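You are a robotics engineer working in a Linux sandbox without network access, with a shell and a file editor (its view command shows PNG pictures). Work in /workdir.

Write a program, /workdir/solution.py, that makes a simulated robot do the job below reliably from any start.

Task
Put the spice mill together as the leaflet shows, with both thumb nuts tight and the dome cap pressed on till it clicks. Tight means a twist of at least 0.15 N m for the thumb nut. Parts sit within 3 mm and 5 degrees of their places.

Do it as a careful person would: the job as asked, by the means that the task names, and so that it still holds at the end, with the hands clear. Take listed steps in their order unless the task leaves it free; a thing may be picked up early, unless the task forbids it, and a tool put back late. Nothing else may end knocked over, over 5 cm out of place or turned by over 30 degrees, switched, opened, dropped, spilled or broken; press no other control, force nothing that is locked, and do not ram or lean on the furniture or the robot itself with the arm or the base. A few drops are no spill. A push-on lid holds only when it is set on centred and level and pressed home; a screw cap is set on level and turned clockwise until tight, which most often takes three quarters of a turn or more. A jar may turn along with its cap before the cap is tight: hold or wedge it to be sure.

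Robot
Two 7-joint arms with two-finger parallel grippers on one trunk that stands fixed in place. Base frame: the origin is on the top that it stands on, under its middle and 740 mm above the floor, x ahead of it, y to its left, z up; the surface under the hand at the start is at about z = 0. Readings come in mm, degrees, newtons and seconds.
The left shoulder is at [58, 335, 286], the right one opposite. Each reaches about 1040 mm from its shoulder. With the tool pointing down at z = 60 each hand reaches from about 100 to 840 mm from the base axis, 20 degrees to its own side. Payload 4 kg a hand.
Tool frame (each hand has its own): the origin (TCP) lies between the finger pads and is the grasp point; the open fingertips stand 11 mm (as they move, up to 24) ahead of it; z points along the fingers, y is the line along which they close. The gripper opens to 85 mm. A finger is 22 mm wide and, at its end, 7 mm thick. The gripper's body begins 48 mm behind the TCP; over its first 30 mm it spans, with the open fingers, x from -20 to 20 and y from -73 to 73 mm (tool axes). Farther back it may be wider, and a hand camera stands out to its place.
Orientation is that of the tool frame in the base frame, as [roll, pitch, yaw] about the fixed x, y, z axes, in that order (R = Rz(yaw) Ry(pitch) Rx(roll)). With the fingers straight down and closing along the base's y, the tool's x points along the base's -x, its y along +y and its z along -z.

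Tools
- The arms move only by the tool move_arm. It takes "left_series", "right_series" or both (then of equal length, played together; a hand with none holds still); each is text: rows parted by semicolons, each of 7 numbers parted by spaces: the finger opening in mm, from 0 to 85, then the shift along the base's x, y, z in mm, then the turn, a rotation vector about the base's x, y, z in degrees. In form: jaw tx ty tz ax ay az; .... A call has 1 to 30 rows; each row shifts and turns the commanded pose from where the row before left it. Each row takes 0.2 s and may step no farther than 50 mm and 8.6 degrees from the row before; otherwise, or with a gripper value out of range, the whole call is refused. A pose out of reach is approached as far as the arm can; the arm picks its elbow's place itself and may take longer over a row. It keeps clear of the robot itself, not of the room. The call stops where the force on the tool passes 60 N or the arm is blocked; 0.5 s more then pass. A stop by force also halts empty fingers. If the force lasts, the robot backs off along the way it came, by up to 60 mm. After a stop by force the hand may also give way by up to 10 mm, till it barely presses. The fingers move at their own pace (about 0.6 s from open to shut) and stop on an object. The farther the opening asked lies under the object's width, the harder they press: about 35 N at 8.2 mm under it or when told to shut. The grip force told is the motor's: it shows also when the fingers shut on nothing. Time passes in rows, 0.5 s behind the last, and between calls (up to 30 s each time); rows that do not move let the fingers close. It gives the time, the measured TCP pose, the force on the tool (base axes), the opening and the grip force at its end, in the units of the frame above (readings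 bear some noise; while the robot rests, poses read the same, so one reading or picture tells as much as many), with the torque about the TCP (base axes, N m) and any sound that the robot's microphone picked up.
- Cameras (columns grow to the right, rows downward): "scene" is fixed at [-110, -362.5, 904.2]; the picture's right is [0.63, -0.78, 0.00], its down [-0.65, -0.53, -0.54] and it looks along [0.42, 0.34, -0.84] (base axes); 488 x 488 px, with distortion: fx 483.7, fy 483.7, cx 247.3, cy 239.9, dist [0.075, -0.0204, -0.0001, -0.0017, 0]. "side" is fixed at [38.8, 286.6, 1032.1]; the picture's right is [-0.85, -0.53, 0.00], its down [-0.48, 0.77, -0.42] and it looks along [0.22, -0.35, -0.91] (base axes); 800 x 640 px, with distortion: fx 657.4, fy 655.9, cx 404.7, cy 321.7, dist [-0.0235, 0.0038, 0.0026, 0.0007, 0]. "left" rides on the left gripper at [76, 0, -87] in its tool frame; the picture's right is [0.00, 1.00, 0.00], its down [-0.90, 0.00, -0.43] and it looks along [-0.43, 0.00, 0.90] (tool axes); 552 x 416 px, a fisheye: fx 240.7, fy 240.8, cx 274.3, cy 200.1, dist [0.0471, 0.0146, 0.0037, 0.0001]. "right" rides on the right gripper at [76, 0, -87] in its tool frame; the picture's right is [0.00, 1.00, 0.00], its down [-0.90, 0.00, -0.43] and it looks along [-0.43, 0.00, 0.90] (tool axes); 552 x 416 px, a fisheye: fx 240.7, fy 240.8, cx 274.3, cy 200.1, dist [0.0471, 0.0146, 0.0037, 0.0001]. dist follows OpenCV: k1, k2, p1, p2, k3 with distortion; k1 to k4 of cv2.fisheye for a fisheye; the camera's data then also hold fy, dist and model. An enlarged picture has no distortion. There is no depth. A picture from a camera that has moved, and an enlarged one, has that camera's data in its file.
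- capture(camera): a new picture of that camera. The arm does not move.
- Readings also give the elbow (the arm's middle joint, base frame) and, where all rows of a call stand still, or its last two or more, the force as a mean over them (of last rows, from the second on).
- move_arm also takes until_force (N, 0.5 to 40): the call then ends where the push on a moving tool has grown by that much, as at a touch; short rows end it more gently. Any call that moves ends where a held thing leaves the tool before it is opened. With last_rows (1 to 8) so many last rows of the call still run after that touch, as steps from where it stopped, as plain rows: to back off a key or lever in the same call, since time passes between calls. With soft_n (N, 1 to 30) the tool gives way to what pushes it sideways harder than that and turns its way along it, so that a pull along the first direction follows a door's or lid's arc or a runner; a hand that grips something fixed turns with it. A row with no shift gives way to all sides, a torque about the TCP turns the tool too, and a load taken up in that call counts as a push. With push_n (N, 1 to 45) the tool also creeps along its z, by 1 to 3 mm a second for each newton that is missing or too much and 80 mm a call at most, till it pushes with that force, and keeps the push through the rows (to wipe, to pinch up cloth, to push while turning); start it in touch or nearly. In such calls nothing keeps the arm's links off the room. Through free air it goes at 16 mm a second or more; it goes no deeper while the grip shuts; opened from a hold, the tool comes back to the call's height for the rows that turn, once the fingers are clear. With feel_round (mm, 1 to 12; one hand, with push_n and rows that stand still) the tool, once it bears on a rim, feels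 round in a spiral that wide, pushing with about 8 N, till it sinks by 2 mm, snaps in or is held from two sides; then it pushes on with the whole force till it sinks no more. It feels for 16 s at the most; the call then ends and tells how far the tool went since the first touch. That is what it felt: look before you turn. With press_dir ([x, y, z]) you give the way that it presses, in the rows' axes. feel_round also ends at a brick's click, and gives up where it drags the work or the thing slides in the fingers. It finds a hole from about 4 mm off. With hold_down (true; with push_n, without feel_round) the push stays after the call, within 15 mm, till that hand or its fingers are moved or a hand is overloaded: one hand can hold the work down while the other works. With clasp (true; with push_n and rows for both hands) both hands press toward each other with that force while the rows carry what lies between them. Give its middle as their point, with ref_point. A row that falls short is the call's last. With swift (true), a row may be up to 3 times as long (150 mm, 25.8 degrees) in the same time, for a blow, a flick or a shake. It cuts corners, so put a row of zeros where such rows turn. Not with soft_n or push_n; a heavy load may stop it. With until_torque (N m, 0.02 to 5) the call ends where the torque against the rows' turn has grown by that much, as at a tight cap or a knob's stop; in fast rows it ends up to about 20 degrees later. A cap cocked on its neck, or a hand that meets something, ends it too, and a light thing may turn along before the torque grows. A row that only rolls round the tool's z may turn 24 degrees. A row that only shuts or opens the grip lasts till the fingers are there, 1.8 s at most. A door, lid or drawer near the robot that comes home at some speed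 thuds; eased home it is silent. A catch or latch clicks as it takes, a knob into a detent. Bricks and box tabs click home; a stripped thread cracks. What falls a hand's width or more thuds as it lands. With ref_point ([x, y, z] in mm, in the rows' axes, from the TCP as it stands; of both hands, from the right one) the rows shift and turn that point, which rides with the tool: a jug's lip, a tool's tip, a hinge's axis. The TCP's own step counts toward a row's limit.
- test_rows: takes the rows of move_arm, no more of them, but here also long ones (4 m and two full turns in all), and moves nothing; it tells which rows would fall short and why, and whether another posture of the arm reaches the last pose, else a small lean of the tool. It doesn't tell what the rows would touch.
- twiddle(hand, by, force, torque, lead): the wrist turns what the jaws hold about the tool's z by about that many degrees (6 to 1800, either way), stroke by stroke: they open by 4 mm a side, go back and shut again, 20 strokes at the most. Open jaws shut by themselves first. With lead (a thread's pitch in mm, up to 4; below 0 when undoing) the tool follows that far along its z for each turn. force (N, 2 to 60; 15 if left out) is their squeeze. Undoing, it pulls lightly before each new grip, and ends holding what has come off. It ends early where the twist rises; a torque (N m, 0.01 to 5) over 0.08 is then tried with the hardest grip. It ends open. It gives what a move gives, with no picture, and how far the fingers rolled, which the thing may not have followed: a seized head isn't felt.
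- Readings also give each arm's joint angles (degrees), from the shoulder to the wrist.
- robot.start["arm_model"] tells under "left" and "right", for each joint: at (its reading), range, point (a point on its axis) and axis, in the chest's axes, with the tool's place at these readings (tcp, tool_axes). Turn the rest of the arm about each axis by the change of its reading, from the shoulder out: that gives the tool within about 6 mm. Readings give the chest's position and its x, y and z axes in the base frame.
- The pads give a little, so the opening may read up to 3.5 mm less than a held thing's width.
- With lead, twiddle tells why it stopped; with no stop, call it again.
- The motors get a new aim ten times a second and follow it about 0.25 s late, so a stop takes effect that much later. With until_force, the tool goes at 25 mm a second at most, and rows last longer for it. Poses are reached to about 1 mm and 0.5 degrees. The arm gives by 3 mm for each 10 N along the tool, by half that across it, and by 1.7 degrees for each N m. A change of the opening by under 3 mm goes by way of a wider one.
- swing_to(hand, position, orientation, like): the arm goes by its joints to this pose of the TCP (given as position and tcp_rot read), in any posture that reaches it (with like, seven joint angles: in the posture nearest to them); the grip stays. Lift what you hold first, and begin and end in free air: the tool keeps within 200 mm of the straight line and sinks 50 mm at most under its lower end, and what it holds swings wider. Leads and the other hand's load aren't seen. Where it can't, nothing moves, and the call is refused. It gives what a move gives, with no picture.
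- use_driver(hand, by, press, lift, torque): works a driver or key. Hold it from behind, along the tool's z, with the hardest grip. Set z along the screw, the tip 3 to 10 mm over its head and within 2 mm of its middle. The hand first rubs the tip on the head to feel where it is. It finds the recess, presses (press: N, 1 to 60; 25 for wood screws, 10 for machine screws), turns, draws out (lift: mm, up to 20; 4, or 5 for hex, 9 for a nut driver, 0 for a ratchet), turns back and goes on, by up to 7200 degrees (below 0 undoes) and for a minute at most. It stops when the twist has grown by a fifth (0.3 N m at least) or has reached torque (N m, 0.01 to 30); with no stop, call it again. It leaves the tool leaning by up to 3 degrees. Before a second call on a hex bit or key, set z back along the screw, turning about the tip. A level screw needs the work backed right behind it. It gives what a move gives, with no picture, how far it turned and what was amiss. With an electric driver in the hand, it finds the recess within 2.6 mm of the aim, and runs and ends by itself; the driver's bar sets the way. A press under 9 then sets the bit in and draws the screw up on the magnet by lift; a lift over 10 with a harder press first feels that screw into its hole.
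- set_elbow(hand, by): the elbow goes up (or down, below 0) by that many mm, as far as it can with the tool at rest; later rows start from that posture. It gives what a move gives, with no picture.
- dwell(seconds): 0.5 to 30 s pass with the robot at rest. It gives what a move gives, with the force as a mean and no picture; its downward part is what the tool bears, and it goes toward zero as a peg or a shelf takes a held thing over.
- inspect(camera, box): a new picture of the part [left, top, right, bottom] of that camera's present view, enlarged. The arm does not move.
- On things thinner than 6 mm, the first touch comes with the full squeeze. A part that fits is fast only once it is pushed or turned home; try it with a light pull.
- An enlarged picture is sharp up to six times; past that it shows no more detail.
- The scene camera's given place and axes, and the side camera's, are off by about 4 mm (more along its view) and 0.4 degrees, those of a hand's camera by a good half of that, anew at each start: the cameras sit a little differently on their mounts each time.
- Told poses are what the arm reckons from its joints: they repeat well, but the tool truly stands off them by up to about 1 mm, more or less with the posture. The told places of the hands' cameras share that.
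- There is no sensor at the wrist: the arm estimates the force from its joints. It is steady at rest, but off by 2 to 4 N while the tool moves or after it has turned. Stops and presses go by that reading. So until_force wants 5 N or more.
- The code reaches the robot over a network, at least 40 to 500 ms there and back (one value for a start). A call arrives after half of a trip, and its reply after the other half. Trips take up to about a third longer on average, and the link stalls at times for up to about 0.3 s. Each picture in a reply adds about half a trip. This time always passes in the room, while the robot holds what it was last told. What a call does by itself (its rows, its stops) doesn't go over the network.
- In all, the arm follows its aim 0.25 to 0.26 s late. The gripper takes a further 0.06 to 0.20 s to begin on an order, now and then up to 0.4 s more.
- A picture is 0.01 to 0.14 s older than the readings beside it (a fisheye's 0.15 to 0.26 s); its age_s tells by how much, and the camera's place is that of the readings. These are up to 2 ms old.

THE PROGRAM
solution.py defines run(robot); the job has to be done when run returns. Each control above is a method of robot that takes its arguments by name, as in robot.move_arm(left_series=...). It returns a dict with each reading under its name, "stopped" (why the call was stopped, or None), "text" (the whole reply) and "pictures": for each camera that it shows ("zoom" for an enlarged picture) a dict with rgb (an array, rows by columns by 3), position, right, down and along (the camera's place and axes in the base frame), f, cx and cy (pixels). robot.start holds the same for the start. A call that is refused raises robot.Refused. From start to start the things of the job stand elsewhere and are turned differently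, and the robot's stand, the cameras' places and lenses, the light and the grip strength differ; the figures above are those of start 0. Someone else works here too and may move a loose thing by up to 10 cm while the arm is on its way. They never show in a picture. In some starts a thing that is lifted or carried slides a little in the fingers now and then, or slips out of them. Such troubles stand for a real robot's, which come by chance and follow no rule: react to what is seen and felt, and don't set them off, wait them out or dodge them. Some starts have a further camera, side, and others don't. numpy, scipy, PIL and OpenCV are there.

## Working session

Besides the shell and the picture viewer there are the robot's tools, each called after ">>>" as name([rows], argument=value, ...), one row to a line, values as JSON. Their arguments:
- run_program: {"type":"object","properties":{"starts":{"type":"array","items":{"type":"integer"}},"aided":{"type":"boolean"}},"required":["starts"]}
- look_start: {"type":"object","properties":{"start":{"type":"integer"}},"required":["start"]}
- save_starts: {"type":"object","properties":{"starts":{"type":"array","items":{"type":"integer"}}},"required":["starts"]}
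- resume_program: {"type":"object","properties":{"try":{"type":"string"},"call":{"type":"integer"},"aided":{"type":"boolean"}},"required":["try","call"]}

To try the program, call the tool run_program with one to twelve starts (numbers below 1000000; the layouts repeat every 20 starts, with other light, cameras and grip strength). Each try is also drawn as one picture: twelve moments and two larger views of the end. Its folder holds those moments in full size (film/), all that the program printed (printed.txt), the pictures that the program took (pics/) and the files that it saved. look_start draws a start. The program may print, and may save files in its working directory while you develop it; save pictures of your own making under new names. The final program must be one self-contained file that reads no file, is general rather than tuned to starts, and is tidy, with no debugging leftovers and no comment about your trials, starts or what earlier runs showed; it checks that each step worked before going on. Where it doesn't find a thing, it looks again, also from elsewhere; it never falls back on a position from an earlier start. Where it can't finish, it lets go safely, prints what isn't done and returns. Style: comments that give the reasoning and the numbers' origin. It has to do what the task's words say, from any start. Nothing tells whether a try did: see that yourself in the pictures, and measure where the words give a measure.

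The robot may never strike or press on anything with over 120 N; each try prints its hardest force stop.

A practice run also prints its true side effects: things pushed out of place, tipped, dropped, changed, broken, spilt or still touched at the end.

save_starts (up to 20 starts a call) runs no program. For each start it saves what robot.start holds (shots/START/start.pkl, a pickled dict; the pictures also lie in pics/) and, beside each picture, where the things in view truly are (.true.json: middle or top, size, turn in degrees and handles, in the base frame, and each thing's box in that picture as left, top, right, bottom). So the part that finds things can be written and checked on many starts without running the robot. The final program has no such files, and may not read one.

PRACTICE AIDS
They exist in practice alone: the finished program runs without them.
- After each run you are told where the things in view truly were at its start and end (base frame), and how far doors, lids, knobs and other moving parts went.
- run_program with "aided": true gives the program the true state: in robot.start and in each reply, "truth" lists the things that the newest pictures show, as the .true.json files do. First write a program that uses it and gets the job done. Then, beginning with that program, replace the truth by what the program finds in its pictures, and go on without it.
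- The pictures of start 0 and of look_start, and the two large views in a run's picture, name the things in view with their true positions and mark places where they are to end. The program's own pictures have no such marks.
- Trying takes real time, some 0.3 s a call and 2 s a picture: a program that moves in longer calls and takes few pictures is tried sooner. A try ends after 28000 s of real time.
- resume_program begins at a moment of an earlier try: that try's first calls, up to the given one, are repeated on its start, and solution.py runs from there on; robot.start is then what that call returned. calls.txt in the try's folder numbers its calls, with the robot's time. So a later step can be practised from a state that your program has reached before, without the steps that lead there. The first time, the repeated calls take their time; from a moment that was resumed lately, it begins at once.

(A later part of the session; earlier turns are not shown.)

```bash
cd /workdir; cat src/70_survey.py src/80_plan.py
```

```text
# ----------------------------------------------------------------------------
# Finding things: wide pictures tell where the table isn't bare, enlarged ones what lies there.
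# ----------------------------------------------------------------------------

CELL = 2.5
FLOOR_PLAN = np.moveaxis(np.mgrid[-200:900:CELL, -800:800:CELL, 0:1][..., 0], 0, -1)
KIT = ["box", "holder", "drawer", "ring", "spindle", "hopper", "bridge", "nut", "nut", "collar", "crank", "cap"]
# Spots that bring all of the table steeply under a camera, the likeliest first.
LOOKOUTS = [(330, 0), (330, 280), (330, -280), (110, 150), (110, -150), (500, 400), (500, -400),
            (220, 450), (220, -480), (-40, 170), (-40, -170)]
# In enlarged pictures a part's own shape reaches a likelihood of 0.5 to 0.9, and a wrong one seldom 0.45.
LIKELY, SURE = 0.4, 0.58


def missing(room):
    names = list(KIT)
    for thing in room.loose + room.fitted + [arm.load for arm in room.arms if arm.load]:
        names.remove(thing.name)
    return names


def from_above(view, mask):
    """A mask of a picture, laid on the table's plane."""
    pixels = view.project(FLOOR_PLAN)
    in_lens = norm(pixels - view.size / 2, axis=-1) < 0.47 * view.size[0]
    return (sample(np.float32(mask), pixels) > 0.5) & view.shows(pixels) & in_lens


def wide_view(room, arm):
    view = View(arm.robot.capture(camera=arm.side)["pictures"][arm.side], arm.tool @ arm.mount, room.screens(arm))
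    if arm.table_tone is None:  # most of what lies under the hand is bare table
        under = (norm(FLOOR_PLAN[..., :2] - arm.tool[:2, 3], axis=-1) < 200) & from_above(view, ~view.covered())
        arm.table_tone = np.median(sample(view.tone, view.project(FLOOR_PLAN))[under], 0)
    view.table_tone = arm.table_tone
    return view


def find_furniture(room, views):
    """The table reaches as far as its wood shows; the leaflet's foot is a 420 mm wide notch in that wood."""
    wood = np.any([from_above(view, (view.likeness("table") > 0.5) & ~view.covered()) for view in views], axis=0)
    labels, _ = ndimage.label(ndimage.binary_opening(wood, iterations=4))
    cells = FLOOR_PLAN[labels == np.bincount(labels[labels > 0]).argmax()]
    room.table = np.array([cells[:, :2].min(0), cells[:, :2].max(0)])
    wood = wood[FLOOR_PLAN[:, 0, 0] < room.table[1, 0] - 50]  # its back edge is no notch
    window = FLOOR_PLAN[:57, :193] - FLOOR_PLAN[20, 96]
    matches = []
    for yaw in np.arange(-7.5, 8, 0.75):
        x, y, _ = np.moveaxis(np.abs(apply(shift(x=-30) @ turn(z=-yaw), window)), -1, 0)
        foot = (x < 30) & (y < 210)
        rim = (apply(turn(z=-yaw), window)[..., 0] < 60) & (x < 50) & (y < 230) & ~foot
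        _, score, _, (column, row) = cv2.minMaxLoc(
            cv2.matchTemplate(np.float32(wood), np.float32(rim) - np.float32(foot), cv2.TM_CCORR))
        matches.append((score, pose(FLOOR_PLAN[row + 20, column + 96]) @ turn(z=yaw)))
    room.leaflet = max(matches, key=first)[1]
    room.fixtures += [(shape, room.leaflet @ T) for shape, T in LEAFLET]


def on_table(room, points):
    """Whether points lie on the table and off the leaflet, whose drawings look like the parts."""
    x, y, _ = np.moveaxis(apply(inverse(room.leaflet), points), -1, 0)
    within = (points[..., :2] > room.table[0] + 10) & (points[..., :2] < room.table[1] - 10)
    return within.all(-1) & ((x < -4) | (np.abs(y) > 214))


def identify(view, names, spot, reach, fallen):
    """The likeliest (likelihood, name, pose) for what lies at a spot. Likely sizes and upright poses go first."""
    names = sorted(set(names), key=lambda name: abs(math.log(SHAPES[name].radius / reach)))
    ways = [(name, (0, 0, 0)) for name in names] + [(name, lean) for name in names for lean in RESTS[name] if fallen]
    top, best, finds = -np.inf, None, []
    for name, lean in ways:
        if top < SURE or name == best or max(SHAPES[name].radius, SHAPES[best].radius) < 20:
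            score, T = recognise(view, name, ways_to_lie(name, lean, spot), reach)
            finds.append((score, name, T))
            top, best, _ = max(finds, key=first)
    poses = [T for score, name, T in finds if name == best and score > top - 0.25]
    return top, best, max(poses, key=lambda T: evidence(view, SHAPES[best], T))


def is_taken(room, point):
    return any(thing.covers(point) for thing in room.loose)


def scan(room, arm, fallen):
    """Enlarge the unexplained patches near the hand, and note down what is sure.

    Gives the (promise, spot) of each patch that wants a better look, and guesses at what lies right under the hand.
    """
    view = wide_view(room, arm)
    # Shadows and glare differ from the table too, but they have no sharp edges.
    odd = (view.likeness("table") < 0.5) & ndimage.binary_dilation(norm(view.grain(1.0), axis=-1) > 0.45, iterations=3)
    distance = norm(FLOOR_PLAN[..., :2] - arm.tool[:2, 3], axis=-1)
    untried = on_table(room, FLOOR_PLAN) & (distance < 1.1 * view.eye[2])
    doubts, guesses = [], []
    while missing(room):
        view.screens = room.screens(arm)
        labels, _ = ndimage.label(ndimage.binary_opening(from_above(view, odd & ~view.covered()) & untried))
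        patches = [(distance[labels == k].mean(), labels == k)
                   for k, cells in enumerate(np.bincount(labels.ravel())) if k and cells * CELL ** 2 > 100]
        for away, patch in sorted(patches, key=first):
            spot = (FLOOR_PLAN[patch].min(0) + FLOOR_PLAN[patch].max(0)) / 2
            reach, score = np.ptp(FLOOR_PLAN[patch], axis=0).max() / 2 + 10, LIKELY - 0.03
            if reach < 190 and away < 0.65 * view.eye[2]:
                close = room.look(arm, np.vstack([around(spot, reach + 25), spot + 115 * Z]))
                score, name, T = identify(close, missing(room), spot, reach, fallen or away < 60)
                score *= on_table(room, apply(T, SHAPES[name].centre))
                if score > SURE:
                    thing = Thing(name, T)  # a small find inside a large one was a piece of it, such as its knob
                    room.loose = [other for other in room.loose if not thing.covers(other.middle)] + [thing]
                    break
                if score > LIKELY and away < 60:
                    guesses.append((score, Thing(name, T)))
            doubts.append((score, spot))
            untried &= ~patch
        else:
            break
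    return doubts, guesses


def believe(room, guesses):
    for _, thing in sorted(guesses, key=first, reverse=True):
        if thing.name in missing(room) and not is_taken(room, thing.middle):
            room.loose.append(thing)


def survey(room, name=None, near=None):
    """Look over the table, beginning `near`, till such a part is found (or every part, if none is named)."""
    def is_done():
        return room.known(name) or not missing(room)

    lookouts = [np.r_[spot, 0.0] for spot in LOOKOUTS]
    if near is not None:
        lookouts = [near] + sorted(lookouts, key=lambda spot: norm(spot - near))
    # Each errand is (promise, spot, height of the hand). The first lookouts rank just under a likely find. Guesses
    # are believed once every promising patch has been looked at; the other patches and lookouts come after that.
    errands = [(LIKELY * (k < (1 if name else 3)) - 0.001 * k, spot, 320) for k, spot in enumerate(lookouts)]
    visited, guesses = [], []
    while errands and not is_done():
        _, spot, height = errands.pop(0)
        is_new = len(visited) < 25 and not is_taken(room, spot) and all(norm(spot - other) > 45 for other in visited)
        if height == 320 or is_new:
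            visited += [spot] * (height < 320)
            if arm := hover_over(room, spot, height):
                doubts, more = scan(room, arm, fallen=bool(name))
                errands, guesses = errands + [(promise, spot, 220) for promise, spot in doubts], guesses + more
        errands.sort(key=first, reverse=True)
        if not errands or errands[0][0] < LIKELY / 2:
            believe(room, guesses)


def search_mill(room, name):
    """Look for a part that has landed on the mill: on the plinth, the lid, the ring or the bridge, or on the spindle."""
    box = room.box
    if arm := hover_over(room, box.middle, 270):
        view = room.look(arm, around(box.middle + 30 * Z, 120))
        score, _, T = max((identify(view, [name], apply(box.pose, z * Z), 70, True) for z in (8.5, 59, 72, 114, 140)),
                          key=first)
        if score > SURE and not any(norm((box.pose @ thing.pose - T)[:2, 3]) < 15
                                    for thing in room.fitted if thing.name == name):
            room.loose.append(Thing(name, T))


def find_front(room):
    """From above the box looks the same both ways round. Its front is the side that isn't walnut in the middle."""
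    box = room.box
    for out in sorted((box.pose[:3, 1], -box.pose[:3, 1]), key=lambda out: norm(box.middle + 170 * out - (300, 0, 0))):
        arm = hover_over(room, box.middle + 160 * out, 230, heading(out) + np.array([-90, -45, 45, 90]))
        if arm:
            view = room.look(arm, around(box.middle, 85), [box])
            _, box.pose = recognise(view, "box", [box.pose, box.pose @ turn(z=180)], 8)
            facing = box.pose @ turn(z=180 * (box.pose[:3, 1] @ out > 0))
            middle, sides = (np.median(sample(view.tone, view.project(apply(facing, [[(x, -46, 33) for x in xs]]))), 1)
                             for xs in (range(-24, 25, 6), (-48, -42, -36, 36, 42, 48)))
            box.pose = facing @ turn(z=180 * (norm(middle - sides) < 0.25))
            room.front_known = True
            return


def follow_box(room):
    """Find the box again, with all that is on it, after it has been pushed or moved."""
    box, last = room.box, room.box.pose
    for spot in apply(last, [(0, 0, 0), (0, -90, 0), (90, 0, 0), (-90, 0, 0)]):
        if arm := hover_over(room, spot, 340):
            view, found = room.look(arm, around(last[:3, 3], 230)), []
            for _, box.pose in search(view, box.shape, [last @ turn(z=yaw) for yaw in range(-84, 85, 7)], 130)[:6]:
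                view.screens = room.screens(arm, [box])
                found.append(recognise(view, "box", [box.pose], 0))
            score, box.pose = max(found + [(SURE, last)], key=first)
            if score > SURE:
                room.box_moved = False
                return
    raise Setback("the box is nowhere to be seen")


# ----------------------------------------------------------------------------
# Planning: where to grip a part, and where the hand has room to put it.
# ----------------------------------------------------------------------------

SPARE = 10  # mm by which the fingers open wider than the part

# Where parts are held: a point between the pads, the line of closing, the width, and how far past the point the
# fingertips reach. A part's first hold keeps the fingertips just clear of the mill when the part is on its seat.
HOLDS = {
    "box": [((0, y, 55.5), Y, 28, 2) for y in (34, -34)],
    "drawer": [((0, -29.5, 24), X, 58, 9), ((0, 13, 20), X, 54, 9), ((0, 50.5, 26), Y, 4, 6)],
    "ring": [((0, 0, 14), Y, 44, 5)],
    "spindle": [((0, 0, z), Y, 8, 12) for z in (78, 55, 42)],
    "hopper": [((0, 0, 39), Y, 58, 6)],
    "bridge": [((0, 0, 4.5), Y, 18, 3.3), ((0, 3, 4.5), Z, 9, 4), ((30, 0, 4.5), Y, 18, 3.3)],
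    "nut": [((0, 0, 9), Y, 23, 5)],
    "collar": [((0, 0, 14), Y, 18, 8)],
    "crank": [((34, 0, 4.5), Y, 16, 3.3), ((63.5, 0, 29), X, 23, 5), ((63.5, 0, 29), Y, 23, 5)],
    "cap": [((0, 0, 6), Y, 18, 4.8)],
}
Grip = collections.namedtuple("Grip", "cost width tool for_fitting")
Plan = collections.namedtuple("Plan", "cost arm grip tool")


@functools.cache
def grips(name):
    """All grips of a part, with the tool's pose in the part's frame. Leaning and shallow ones serve fallen parts."""
    found = []
    for rank, (point, axis, width, depth) in enumerate(HOLDS[name]):
        sides = (1, -1) if name in PERIOD else (1,)
        for side, pitch, reach, aside in itertools.product(sides, range(-180, 180, 10), (depth, 1.5), (0, -5, 5)):
            y, z = side * axis, rotation(pitch * axis) @ (-Y if axis is Z else -Z)
            tool = pose(point, np.c_[np.cross(y, z), y, z]) @ shift(aside, 0, reach - fingertip(width))
            if hand_shape(width + SPARE).distance(apply(inverse(tool), SHAPES[name].cloud)).min() > 1:
                cost = 2 * rank + 3 * (reach < depth) + 3 * bool(aside)
                # The spindle can't be stood up on the table, so it is fitted in whatever grip it was picked up.
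                for_fitting = name == "spindle" or cost == pitch == 0
                looks_away = tool[:2, 0] @ point[:2] > 10  # the camera is on the side away from the end that is fitted
                found.append(Grip(cost + 5 * looks_away, width, tool, for_fitting))
    return found


def alike(name, T):
    """All poses in which a part at T looks the same. Those of a leaning round part include ones with y level."""
    if name not in PERIOD and not is_upright(T):
        T = T @ turn(z=heading(T[2]))
    flips = [np.eye(4)] + [turn_about(SHAPES[name].centre, (180, 0, 0))] * (name in ALIKE_UPSIDE_DOWN)
    return np.array([T @ turn(z=yaw) @ flip for yaw in range(0, 360, PERIOD.get(name, 15)) for flip in flips])


def easiest(space, tools, width, limit=np.inf):
    """Of an array of tool poses, the (cost, pose) with the easiest posture and the most room on the way down."""
    costs = space.arm.strain(tools) + np.where(lowest(hand_shape(width), tools) > 0.9, 0, np.inf)
    best = (np.inf, None)
    for k in np.argsort(costs):
        if costs[k] >= min(best[0], limit):
            break
        gaps = np.array([space.gap(hand_shape(width + SPARE), shift(z=up) @ tools[k]) for up in (0, 12, 35, 60)])
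        cost = costs[k] + ((np.maximum(10 - gaps, 0) / 4) ** 2).sum()
        if gaps.min() > 0.5 and cost < min(best[0], limit) and space.reaches(tools[k], width + SPARE):
            best = (cost, tools[k])
    return best


def plan_pick(room, thing, sequel):
    """The best way to take a thing, or None; `sequel(space, grip)` is the cost of what is to be done with it."""
    poses, options = alike(thing.name, thing.pose), []
    for space in (Space(room, arm, [thing]) for arm in room.arms):
        for grip in grips(thing.name):
            tools = poses @ grip.tool
            tools = tools[(np.abs(tools[:, 2, 1]) < 0.3) & (lowest(hand_shape(grip.width), tools) > 0.9)]
            # What has failed on a thing that still lies there isn't tried again.
            for failed in room.failed_picks:
                tools = tools[(norm(tools[:, :3, 3] - failed[:3, 3], axis=1) > 8) | (tools[:, :3, 0] @ failed[:3, 0] < 0.9)]
            if len(tools):
                options.append((grip.cost + space.arm.strain(tools).min(), space, grip, tools))
    best = Plan(np.inf, None, None, None)
    for least, space, grip, tools in sorted(options, key=first):
        if least < best.cost and least + (later := sequel(space, grip)) < best.cost:
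            cost, tool = easiest(space, tools, grip.width, best.cost - grip.cost - later)
            best = min(best, Plan(grip.cost + later + cost, space.arm, grip, tool), key=first)
    return best if best.arm else None


def landing(name, grip_tool, width):
    """The (cost, tool pose) for leaving a held part at the origin, as near to upright as the grip allows.

    A part falls onto its base by itself from a lean of 20 degrees, the flat bridge from 45.
    """
    best = (np.inf, None)
    for lean in [(0, 0, 0)] * (name != "spindle") + RESTS[name]:
        for T in alike(name, resting(name, lean)):
            fingers = (T @ grip_tool)[:3, 2]
            tilt = angle_between(fingers, -Z)
            left = np.clip(tilt - 35, 0, 45 if name == "bridge" else 20)
            if tilt - left < 56:
                T = turn(*(left * unit(np.cross(fingers, -Z)))) @ T
                T = shift(z=-lowest(SHAPES[name], T)) @ T
                drop = max(0, 1.1 - lowest(hand_shape(width), T @ grip_tool))
                cost = norm(lean) / 1.5 + ((tilt - left) / 15) ** 2 + left / 5 + drop ** 2 / 4
                best = min(best, (cost, shift(z=drop) @ T @ grip_tool), key=first)
    return best


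def free_spots(space, near, radius):
    """Spots in easy reach of both arms for a part of that radius, the roomiest and nearest first."""
    spots = np.mgrid[200:470:30, -270:280:30, 0:1].reshape(3, -1).T
    spots = spots[cdist(spots[:, :2], space.columns).min(1) > 220]
    spare = cdist(spots[:, :2], space.cloud[space.cloud[:, 2] < 160, :2]).min(1) - radius
    order = np.argsort(norm(spots[:, :2] - near[:2], axis=1) / 10 - np.minimum(spare, 75))
    return spots[order[spare[order] > 8]]


# The room in front of the box that the drawer and the hand pass through.
DRAWER_WAY = Shape([Block(47, (-166, -56), (2, 45)), Block(68, (-170, -40), (45, 200))], spacing=8)
# Before it goes in, the drawer stands on the table, 3.5 mm short of the plinth.
DRAWER_READY = shift(y=-112)


def drawer_can_enter(spaces, box_pose, margin):
    tools = box_pose @ DRAWER_READY @ np.array([grip.tool for grip in grips("drawer") if grip.for_fitting])
    return (spaces[0].gap(DRAWER_WAY, box_pose) > margin
            and any(easiest(space, tools, HOLDS["drawer"][0][2])[0] < np.inf for space in spaces))


def box_moves(room):
    """Poses to which the box can be slid so that the drawer can enter, the smallest move first."""
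    box = room.box
    around_box = Space(room, room.arms[0], [box])
    spaces = [Space(room, arm, [box, room.known("drawer")]) for arm in room.arms]
    berth = min(3, around_box.gap(box.shape, box.pose) - 0.5)  # something may lean on it to begin with
    moves = itertools.product(range(-150, 151, 15), range(-150, 151, 15), range(-96, 97, 8))
    for x, y, yaw in sorted(moves, key=lambda move: (math.hypot(*move[:2]) / 45) ** 4 + (move[2] / 26) ** 4):
        T = shift(x, y) @ box.pose @ turn(z=yaw)
        if (spaces[0].gap(DRAWER_WAY, T) > 6 and around_box.gap(box.shape, T) > 12
                and all(around_box.gap(box.shape, step) > berth for step in poses_between(box.pose, T, 10, 8))
                and drawer_can_enter(spaces, T, 6)):
            yield T
```

```bash
cd /workdir; cat src/85_hands.py; cat dev/tail.py
```

```text
# ----------------------------------------------------------------------------
# Taking parts and putting them down.
# ----------------------------------------------------------------------------

# Of a thing that is where it was, 0.75 or more of the outline is found; of the pale drawer, 0.5.
STILL_THERE = 0.3


def forget(room, thing, why="isn't where it was"):
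    """Have a thing looked for afresh."""
    if thing is room.box:
        room.box_moved = True
    else:
        room.loose.remove(thing)
        room.last_seen[thing.name] = thing.middle
    raise Setback(f"the {thing.name} {why}")


def framing(shape, T):
    return apply(T, shape.hull + 8 * unit(shape.hull - shape.centre))


def nudged(thing):
    return [turn_about(thing.middle, (0, 0, yaw)) @ thing.pose for yaw in (0, -5, 5, -10, 10)]


def look_down_at(room, arm, thing, tool):
    """Correct a thing's pose by a picture from straight above, taken with the hand turned like `tool`."""
    opening = arm.opening if arm.load else OPEN
    go(room, arm, Space(room, arm).vantage(tool, thing, opening, arm.load), None if arm.load else OPEN)
    view = room.look(arm, around(thing.middle, thing.shape.radius + 14), [thing])
    score, T = recognise(view, thing.name, nudged(thing), 12)
    if score < (SURE if thing is room.box else LIKELY - 0.1):
        forget(room, thing)
    thing.pose = T
    return view


def look_again_at(room, arm, thing, earlier=None):
    """Correct a thing's pose by a picture from where the hand is. With an earlier view, its height comes out too."""
    view = room.look(arm, framing(thing.shape, thing.pose), [thing])
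    if len(view.outline(thing.shape, thing.pose)) < 60:  # the hand hides it
        return
    if thing.name in room.last_seen and thing.shape.radius < 20:  # how a small part has fallen shows best aslant
        _, _, T = identify(view, [thing.name], thing.middle * (1, 1, 0) + lowest(thing.shape, thing.pose) * Z, 8, True)
        if abs(tilt_of(T) - tilt_of(thing.pose)) > 25 and likelihood(view, thing.shape, T) > LIKELY:
            thing.pose = T
            raise Setback(f"the {thing.name} lies otherwise than it seemed from above")
    sights, spread = [(view, thing.shape)], play(thing.name, thing.pose)
    T, found = fit(sights, thing.pose, pose(thing.middle), spread, 4)
    for _, start in search(view, thing.shape, nudged(thing), 15)[:3] if found < 0.7 else []:
        elsewhere, more = fit(sights, start, pose(thing.middle), spread, 5)
        if more > found + 0.1:
            T, found = elsewhere, more
    if found < (0.55 if thing is room.box else STILL_THERE):  # half of a box that slid along still matches
        forget(room, thing)
    if earlier and norm(T - thing.pose) < 3:
        spread[2] = 2
        T, _ = fit(sights + [(earlier, thing.shape)], T, pose(thing.middle), spread, 1.5)
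    thing.pose = T


def look_in_hand(room, arm):
    """Correct the pose of the held part: it may have slid down between the pads, or turned between them."""
    load, pads = arm.load, arm.tool @ shift(z=fingertip(arm.load.width) - 6)
    T = arm.tool @ load.pose
    view = room.look(arm, framing(load.shape, T), [load])
    deepest = apply(T, load.shape.hull)[:, 2].max() - lowest(hand_shape(load.width), arm.tool)
    fits = []
    for pitch, down in itertools.product((0, -9, 9, -18, 18), range(0, int(np.clip(deepest, 1, 40)), 4)):
        start = shift(z=-down) @ pads @ turn(y=pitch) @ inverse(pads) @ T
        seen, found = fit([(view, load.shape)], start, pads, [1.2, 0.3, 3, 0.3, 5, 0.3], 3)
        fits.append((found - 0.08 * bool(down or pitch), seen))
        if found > (0.5 if load.name == "drawer" else 0.85):
            break
    found, seen = max(fits, key=first)
    if found < STILL_THERE:
        raise Setback(f"the {load.name} doesn't sit in the fingers as it should")
    load.pose = inverse(arm.tool) @ seen


def shuts_on(arm, width):
    arm.move(jaw=0, rest=1)
    return width - 4 < arm.width < width + 2


def grasp(room, thing, plan):
    """Look at a thing from above and from close by, then come down on it and shut the fingers."""
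    arm, grip, relative = plan.arm, plan.grip, inverse(thing.pose) @ plan.tool
    room.failed_picks.append(plan.tool)
    view = look_down_at(room, arm, thing, plan.tool)
    top = apply(thing.pose, thing.shape.hull)[:, 2].max()
    go(room, arm, shift(z=top + 14 - lowest(hand_shape(grip.width), plan.tool)) @ thing.pose @ relative, grip.width + SPARE)
    look_again_at(room, arm, thing, view)
    tool = thing.pose @ relative
    arm.move(shift(z=arm.aim[2, 3] - tool[2, 3]) @ tool)
    if arm.move(tool, speed=20, rest=1, until_force=1.5 * TOUCH) and arm.tool[2, 3] > tool[2, 3] + 2:
        forget(room, thing, "was in the fingers' way")
    if not shuts_on(arm, grip.width):
        forget(room, thing, "wasn't between the fingers")
    room.failed_picks.clear()
    return tool


def pick(room, thing, plan):
    arm, tool = plan.arm, grasp(room, thing, plan)
    room.loose.remove(thing)
    # The pads centre the part and square it up; along them, it stays where the hand's reading puts it.
    off = apply(inverse(arm.tool), tool[:3, 3]) * (1, 0, 1)
    arm.load = Thing(thing.name, pose(off) @ inverse(plan.grip.tool), plan.grip.width)
    arm.move(shift(z=35) @ arm.aim, speed=50)
    return arm


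def let_go(arm, rise):
    arm.load = None
    arm.move(jaw=min(arm.opening + SPARE, OPEN), rest=1)
    arm.move(shift(z=rise) @ arm.aim, speed=60, rest=1)


def set_down(room, arm):
    """Leave the held part on a free spot. It is looked for afresh, since it may tip or roll."""
    load, space = arm.load, Space(room, arm)
    _, tool = landing(load.name, inverse(load.pose), load.width)
    if tool is None:
        tool = pose(axes=arm.aim)
        tool[2, 3] = max(-lowest(load.shape, tool @ load.pose), 2 - lowest(hand_shape(load.width), tool))
    turned = np.array([turn(z=yaw) @ tool for yaw in range(0, 360, 15)])
    for spot in free_spots(space, arm.tool[:3, 3], load.shape.radius):
        _, tool = easiest(space, pose(spot) @ turned, load.width)
        if tool is not None:
            go(room, arm, shift(z=12) @ tool)
            arm.move(shift(z=0.5) @ tool, speed=10, rest=1, until_force=TOUCH)
            room.last_seen[load.name] = spot
            let_go(arm, 80)
            return
    raise Setback(f"there is no free spot for the {load.name}")


def lost_at_mill(room, name):
    spot = room.last_seen.get(name)
    return room.box and spot is not None and norm((spot - room.box.middle)[:2]) < 130


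def find(room, name):
    if room.box_moved:
        follow_box(room)
    if not room.known(name) and lost_at_mill(room, name):
        search_mill(room, name)
    if not room.known(name):
        survey(room, name, room.last_seen.get(name))
    if not room.known(name):
        if room.box:
            room.last_seen[name] = room.box.middle
        # It may have been taken for another part, so the next search begins with no small part known.
        room.loose = [thing for thing in room.loose if thing.shape.radius > 30]
        raise Setback(f"the {name} is nowhere to be seen")
    if room.box and not room.front_known:
        find_front(room)
    return room.known(name)


def take(room, name, seats):
    """Pick a part up so that it can go to one of the seats (poses in the box's frame).

    A part that has fallen over, or lies where the hand can only lean in, is first stood up on a free spot.
    """
    def fitting(space, grip):
        return easiest(space, room.box.pose @ seats @ grip.tool, grip.width)[0] if grip.for_fitting else np.inf

    for _ in range(5):
        thing = find(room, name)
        find(room, "box")
        if plan := plan_pick(room, thing, fitting):
            return pick(room, thing, plan)
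        if not (plan := plan_pick(room, thing, lambda space, grip: landing(name, grip.tool, grip.width)[0])):
            break
        set_down(room, pick(room, thing, plan))
    room.failed_picks.clear()
    raise Setback(f"the {name} can't be gripped where it lies")




# ---- development harness
import sys;sys.path.insert(0,'/workdir/dev')
import harness
run=harness.wrap(globals())
```

```bash
cd /workdir; cat src/90_job.py
```

```text
# ----------------------------------------------------------------------------
# The job, in the leaflet's order.
# ----------------------------------------------------------------------------

# For each part that goes on from above, its heights in the box's frame when seated and when clear of the mill.
FITS = {
    "ring": (52, 66),
    "spindle": (47, 79),
    "hopper": (59.4, 162),
    "bridge": (104.5, 162),
    "nut": (119.5, 132),
    "collar": (114, 162),
    "crank": (137, 162),
    "cap": (147, 163),
}
DRAWER_SEAT = shift(0, -19.5, 12)
DRAWER_DEPTH = 78  # mm from DRAWER_READY; any further, and the fingers that hold the drawer's front would meet the box
NUT_TIGHT_Z = 114
NUT_PITCH = 0.8
# N m. The wrist's estimate may be 0.15 too high, so a nut that feels snug gets a last, firm turn: there the pads slip.
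SNUG, FIRM = 0.22, 0.45
SQUARE_PLAY = 7  # degrees either way, of the 5.7 mm square in the crank's hole; the free crank droops by as much
CAP_PUSH = 7  # mm past the seat; the arm gives 3 mm for 10 N, so this presses with about 20 N
# The fits have 0.4 to 0.6 mm of play, and friction leaves the arm as far off its aim. A part that catches is
# therefore tried again, at points 0.5 mm apart on a sunflower spiral.
TRIES = [0.3 * math.sqrt(max(k - 1, 0)) * rotation(137.5 * k * Z) @ X for k in range(24)]
ATTEMPTS = 10


def shows_seated(room, arm, name, seat):
    """Whether a picture from where the hand is shows the part within 3 mm and 5 degrees of its seat."""
    look_again_at(room, arm, room.box)
    part = Thing(name, room.box.pose @ seat)
    view = room.look(arm, around(part.middle, part.shape.radius + 10), [room.on_mill(name, seat[0, 3])])
    spread = [1, 4, 0, 0, 0, 2] if name == "drawer" else [1, 1, 4, 3, 3, 3]  # of the drawer only the front shows
    seen, found = fit([(view, part.shape)], part.pose, pose(part.middle, room.box.pose), spread, 4)
    off, spin = Thing(name, seen).middle - part.middle, step_between(part.pose, seen)[1]
    return found > 0.7 and norm(off) < 3 and norm(spin) < 5


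def is_seated(room, name, seat, arm=None):
    """Note a part down as fitted if it is seen on its seat: from where that arm is, or else from above the mill."""
    seen = False
    with contextlib.suppress(Setback):  # the box may have been pushed along; it is found again below
        seen = arm and shows_seated(room, arm, name, seat)
    if not seen:
        arm = hover_over(room, apply(find(room, "box").pose, seat[:3, 3] + (0, -45, 0)), CRUISE + 10)
        seen = arm and shows_seated(room, arm, name, seat)
    if seen:
        earlier = room.on_mill(name, seat[0, 3])
        room.fitted = [thing for thing in room.fitted if thing is not earlier] + [Thing(name, seat)]
    return seen


def square_yaw(room, arm):
    """How the spindle's square is turned in the box's frame, within 45 degrees of zero.

    Its outline alone looks the same for a turn either way, so it is looked at from two sides.
    """
    spindle = room.on_mill("spindle")
    T, views = room.box.pose @ spindle.pose, []
    top = apply(T, SQUARE.centre)
    for aside in (-30, 30):
        go(room, arm, pose(top, arm.aim) @ shift(-50, aside, -52))
        views.append(room.look(arm, around(top, 14), [spindle]))
    fits = [fit([(view, SQUARE) for view in views], T @ turn(z=yaw), T, [1, 1, 1, 0, 0, 10], 1.2)
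            for yaw in range(-45, 45, 15)]
    return wrap(heading((inverse(room.box.pose) @ max(fits, key=second)[0])[:3, 0]), 90)


def feel_onto(room, arm, seat):
    """Lower the held part till it bears on its seat. Where it catches higher up, lift it and try a little aside."""
    name = arm.load.name
    seated, _ = FITS[name]
    # The cap only goes halfway down its pin: eased further, it would click before it has levelled the drooping crank.
    aim, enough = (seated + 2.5, seated + 4.7) if name == "cap" else (seated - 3, seated + 2.2)

    def tool_at(height, aside):
        return room.box.pose @ pose(aside + (height - seated) * Z) @ seat @ inverse(arm.load.pose)

    def height():
        return seated + (inverse(room.box.pose) @ arm.tool @ arm.load.pose - seat)[2, 3]

    caught, k = np.inf, 0
    while k < len(TRIES):
        arm.move(tool_at(height(), TRIES[k]))
        arm.move(tool_at(aim, TRIES[k]), speed=6, rest=1, until_force=TOUCH)
        if height() < enough:
            return
        k, caught = 1 if height() < caught - 4 else k + 1, min(caught, height())
        arm.move(shift(z=3.5) @ arm.aim, speed=20)
        if k % 4 == 1:
            look_in_hand(room, arm)
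        if k % 12 == 1:
            look_again_at(room, arm, room.box)
    raise Setback(f"the {name} doesn't go onto its seat")


def put_on(room, name, x=0.0):
    """Fit a part from above."""
    seated, clear = FITS[name]
    seat = shift(x, 0, seated)
    settled = seat @ turn(y=SQUARE_PLAY * (name == "crank"))
    if lost_at_mill(room, name) and is_seated(room, name, settled):
        return
    arm = take(room, name, alike(name, seat))
    _, tool = easiest(Space(room, arm), room.box.pose @ alike(name, seat) @ inverse(arm.load.pose), arm.load.width)
    if tool is None:
        raise Setback(f"there is no room to fit the {name}")
    goal = inverse(room.box.pose) @ tool @ arm.load.pose
    view = look_down_at(room, arm, room.box, tool)
    look_in_hand(room, arm)
    yaw = square_yaw(room, arm) if name == "crank" else 0
    goal = goal @ turn(z=yaw)
    go(room, arm, shift(z=clear - seated) @ room.box.pose @ goal @ inverse(arm.load.pose))
    look_again_at(room, arm, room.box, view)
    look_in_hand(room, arm)
    feel_onto(room, arm, goal)
    if name == "bridge":  # the crank's weight will lean the spindle its way, so the bridge takes up its play the other way
        arm.move(pose(room.box.pose[:3, :3] @ (-1, 0, 1.5)) @ arm.tool, rest=2)
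    if name == "crank":  # the leaflet shows it along the bridge; going a little past that brings the spindle in line too
        start, past = shift(z=1.5) @ arm.aim, -yaw - math.copysign(SQUARE_PLAY, yaw)
        way = np.r_[np.linspace(0, past, 16), np.linspace(past, -yaw, 4)]
        arm.move(*[turn_about(room.box.pose[:3, 3], angle * Z) @ start for angle in way], rest=2)
    if name == "cap":
        arm.move(shift(z=-CAP_PUSH) @ room.box.pose @ goal @ inverse(arm.load.pose), speed=50, rest=3)
    room.last_seen[name] = room.box.middle
    let_go(arm, max(clear - seated, 25))
    if not is_seated(room, name, settled, arm) and not (name == "cap" and arm.heard_click):
        raise Setback(f"the {name} isn't on its seat")
    del room.last_seen[name]


def clear_front(room):
    """Slide the box a little if the drawer has no room to go in."""
    box, drawer = find(room, "box"), find(room, "drawer")
    if drawer_can_enter([Space(room, arm, [box, drawer]) for arm in room.arms], box.pose, 1):
        return
    for T in itertools.islice(box_moves(room), 8):
        def sliding(space, grip):
            return easiest(space, T[None] @ grip.tool, grip.width)[0] if tilt_of(grip.tool) > 179 else np.inf

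        if plan := plan_pick(room, box, sliding):
            arm = plan.arm
            grasp(room, box, plan)
            arm.move(shift(z=arm.aim[2, 3] + 0.5 - (T @ plan.grip.tool)[2, 3]) @ T @ plan.grip.tool, speed=30, rest=2)
            box.pose = T
            let_go(arm, 90)
            look_down_at(room, arm, box, arm.aim)
            return
    raise Setback("there is no room in front of the box")


def level_drawer(room, arm, grip):
    """Let the drawer stand on the table in front of the box, and grip it anew.

    With 2.3 mm of headroom it has to be level to under a degree. No picture tells that, but the table makes it so.
    """
    drawer, ready = arm.load, room.box.pose @ DRAWER_READY
    arm.move(ready @ inverse(drawer.pose), speed=10, rest=1, until_force=TOUCH)
    arm.load, room.last_seen["drawer"] = None, ready[:3, 3]
    arm.move(jaw=drawer.width + SPARE, rest=1)
    arm.move(ready @ grip, rest=2)
    if not shuts_on(arm, drawer.width):
        raise Setback("the drawer wasn't between the fingers")
    arm.load, drawer.pose = drawer, inverse(shift(z=arm.tool[2, 3] - arm.aim[2, 3]) @ grip)


def drawer_slides_in(room, arm, height):
    """Slide the drawer in at that height. The light box gives way before a touch is felt, so it is watched instead."""
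    def tool_at(depth):
        return room.box.pose @ shift(0, depth, height) @ DRAWER_READY @ inverse(arm.load.pose)

    arm.move(tool_at(0), speed=30)
    is_in = False
    try:
        for depth in (20, 48, DRAWER_DEPTH):
            before = room.box.pose
            stopped = arm.move(tool_at(depth), speed=15, rest=1, until_force=2 * TOUCH)
            look_again_at(room, arm, room.box)
            if stopped or (inverse(before) @ room.box.pose)[1, 3] > depth / 6:
                return False
        is_in = True
    finally:
        if arm.load and not is_in:
            arm.move(tool_at(0), speed=30)
    return True


def put_drawer_in(room):
    clear_front(room)
    arm, box = take(room, "drawer", DRAWER_READY[None]), room.box
    grip = min((grip.tool for grip in grips("drawer") if grip.for_fitting), key=lambda T: norm(inverse(T) - arm.load.pose))
    view = look_down_at(room, arm, box, box.pose @ DRAWER_READY @ grip)
    look_in_hand(room, arm)
    go(room, arm, box.pose @ shift(z=18) @ DRAWER_READY @ inverse(arm.load.pose))
    look_again_at(room, arm, box, view)
    for height in (12.8, 12.1, 13.5, 11.5):  # the opening's floor is at 12 mm; the arm may be half a millimetre off
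        level_drawer(room, arm, grip)
        if drawer_slides_in(room, arm, height):
            let_go(arm, 60)
            room.fitted.append(Thing("drawer", shift(0, DRAWER_DEPTH, 12) @ DRAWER_READY))
            return
    raise Setback("the drawer catches on the box")


def hand_for(room, tools, width):
    """The arm that takes one of the tool poses (in the box's frame) most easily, and that pose."""
    box = find(room, "box")
    cost, tool, arm = min(((*easiest(Space(room, arm), box.pose @ tools, width), arm) for arm in room.arms), key=first)
    if tool is None:
        raise Setback("neither hand has room at the mill")
    return arm, inverse(box.pose) @ tool


def push_drawer_home(room):
    # The side of the shut fingers, 11 mm from the TCP, meets the knob, which ends 52.5 mm before the drawer's origin.
    tools = np.array([DRAWER_SEAT @ downward(0, -88.5, 36, yaw) for yaw in (-90, 90)])
    arm, tool = hand_for(room, tools, 0)
    view = look_down_at(room, arm, room.box, room.box.pose @ tool)
    go(room, arm, room.box.pose @ tool, jaw=0)
    look_again_at(room, arm, room.box, view)
    arm.move(room.box.pose @ shift(y=28) @ tool, speed=10, rest=1, until_force=2 * TOUCH)
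    arm.move(room.box.pose @ tool, room.box.pose @ shift(z=70) @ tool, speed=60, rest=1)
    if not is_seated(room, "drawer", DRAWER_SEAT, arm):
        raise Setback("the drawer isn't home")


def tighten(room, x):
    width = HOLDS["nut"][0][2]
    # With the fingertips at 120 mm the pads cover the knurl all the way down, and the knuckles clear the spindle.
    tools = np.array([downward(x, 0, 120 + fingertip(width), yaw) for yaw in range(0, 360, 30)])
    arm, tool = hand_for(room, tools, width)
    view = look_down_at(room, arm, room.box, room.box.pose @ tool)
    for _ in range(5):  # a call makes about two and a half of the six turns
        go(room, arm, room.box.pose @ shift(z=25) @ tool, jaw=width + SPARE)
        look_again_at(room, arm, room.box, view)
        view = None
        if arm.move(room.box.pose @ shift(z=25) @ tool, room.box.pose @ tool, speed=20, rest=1, until_force=1.5 * TOUCH):
            raise Setback("the fingers met something beside the nut")
        tight = arm.twiddle(1800, torque=SNUG, lead=NUT_PITCH) < np.inf
        if tight:
            arm.twiddle(25, torque=FIRM, lead=NUT_PITCH, force=60)
            tight = arm.twiddle(90, torque=SNUG, lead=NUT_PITCH, force=60) < 45
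        arm.move(shift(z=25) @ arm.aim, jaw=width + SPARE, speed=60, rest=1)
        if tight and is_seated(room, "nut", shift(x, 0, NUT_TIGHT_Z), arm):
            return
    raise Setback("the nut doesn't come tight")


def press_cap(room):
    """If the cap hasn't clicked as it went on, press on it with the shut fingers."""
    if any(arm.heard_click for arm in room.arms):
        return
    top = FITS["cap"][0] + SHAPES["cap"].high[2] + fingertip(0)
    arm, tool = hand_for(room, np.array([downward(0, 0, top + 12, yaw) for yaw in range(0, 360, 30)]), 0)
    go(room, arm, room.box.pose @ tool, jaw=0)
    look_again_at(room, arm, room.box)
    arm.creep(room.box.pose @ shift(z=-7) @ tool)
    arm.move(room.box.pose @ shift(z=-12 - 1.5 * CAP_PUSH) @ tool, speed=50, rest=3)
    arm.move(shift(z=50) @ arm.aim, speed=60)
    if not arm.heard_click:
        raise Setback("the cap didn't click")


def get_ready(room):
    for arm in room.arms:
        arm.set_home(370, 0, 330)
        arm.move(shift(z=380 - arm.aim[2, 3]) @ arm.aim, pose(arm.home[:3, 3] + 50 * Z, arm.aim))
    views = []
    for arm in room.arms:
        arm.swing_home()
        arm.calibrate()
    for arm, pitch in itertools.product(room.arms, (12, -20)):
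        arm.move(arm.home @ turn(y=pitch), rest=2)
        views.append(wide_view(room, arm))
    find_furniture(room, views)
    for arm in room.arms:  # from now on each waits high up and swung outward, as far as the wall allows
        arm.set_home(330, min(120 * np.sign(arm.shoulder[1]), room.table[1, 1] - 115 - arm.shoulder[1]), 410)


def stand_back(room):
    for arm in room.arms:
        go_home(room, arm)


STEPS = [
    ("get ready", get_ready),
    ("look over the table", survey),
    ("put the drawer in", put_drawer_in),
    ("push the drawer home", push_drawer_home),
    ("fit the grinding ring", put_on, "ring"),
    ("fit the spindle", put_on, "spindle"),
    ("fit the hopper", put_on, "hopper"),
    ("fit the bridge", put_on, "bridge"),
    ("put the first thumb nut on", put_on, "nut", -POST_X),
    ("tighten the first thumb nut", tighten, -POST_X),
    ("put the second thumb nut on", put_on, "nut", POST_X),
    ("tighten the second thumb nut", tighten, POST_X),
    ("fit the collar", put_on, "collar"),
    ("fit the crank", put_on, "crank"),
    ("put the dome cap on", put_on, "cap"),
    ("press the dome cap home", press_cap),
]


def recover(room):
    """After a setback: hands up and empty."""
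    for arm in room.arms:
        if arm.aim[2, 3] < CRUISE:
            if not arm.load:
                arm.move(jaw=min(arm.opening + 4, OPEN))
            arm.move(shift(z=CRUISE + 10 - arm.aim[2, 3]) @ arm.aim, speed=50)
        if arm.load:
            set_down(room, arm)


def manages(room, words, step, *arguments):
    for attempt in range(ATTEMPTS):
        try:
            if attempt:
                recover(room)
            step(room, *arguments)
            return True
        except Setback as setback:
            print(f"Trying to {words}: {setback}.")
    return False


def do_steps(room, steps):
    for k, step in enumerate(steps):
        if not manages(room, *step):
            print("Not done:", ", ".join(words for words, *_ in steps[k:]))
            manages(room, "let go", recover)
            break
    else:
        print("The mill is put together.")
    manages(room, "stand back", stand_back)


def run(robot):
    do_steps(Room(robot), STEPS)
```

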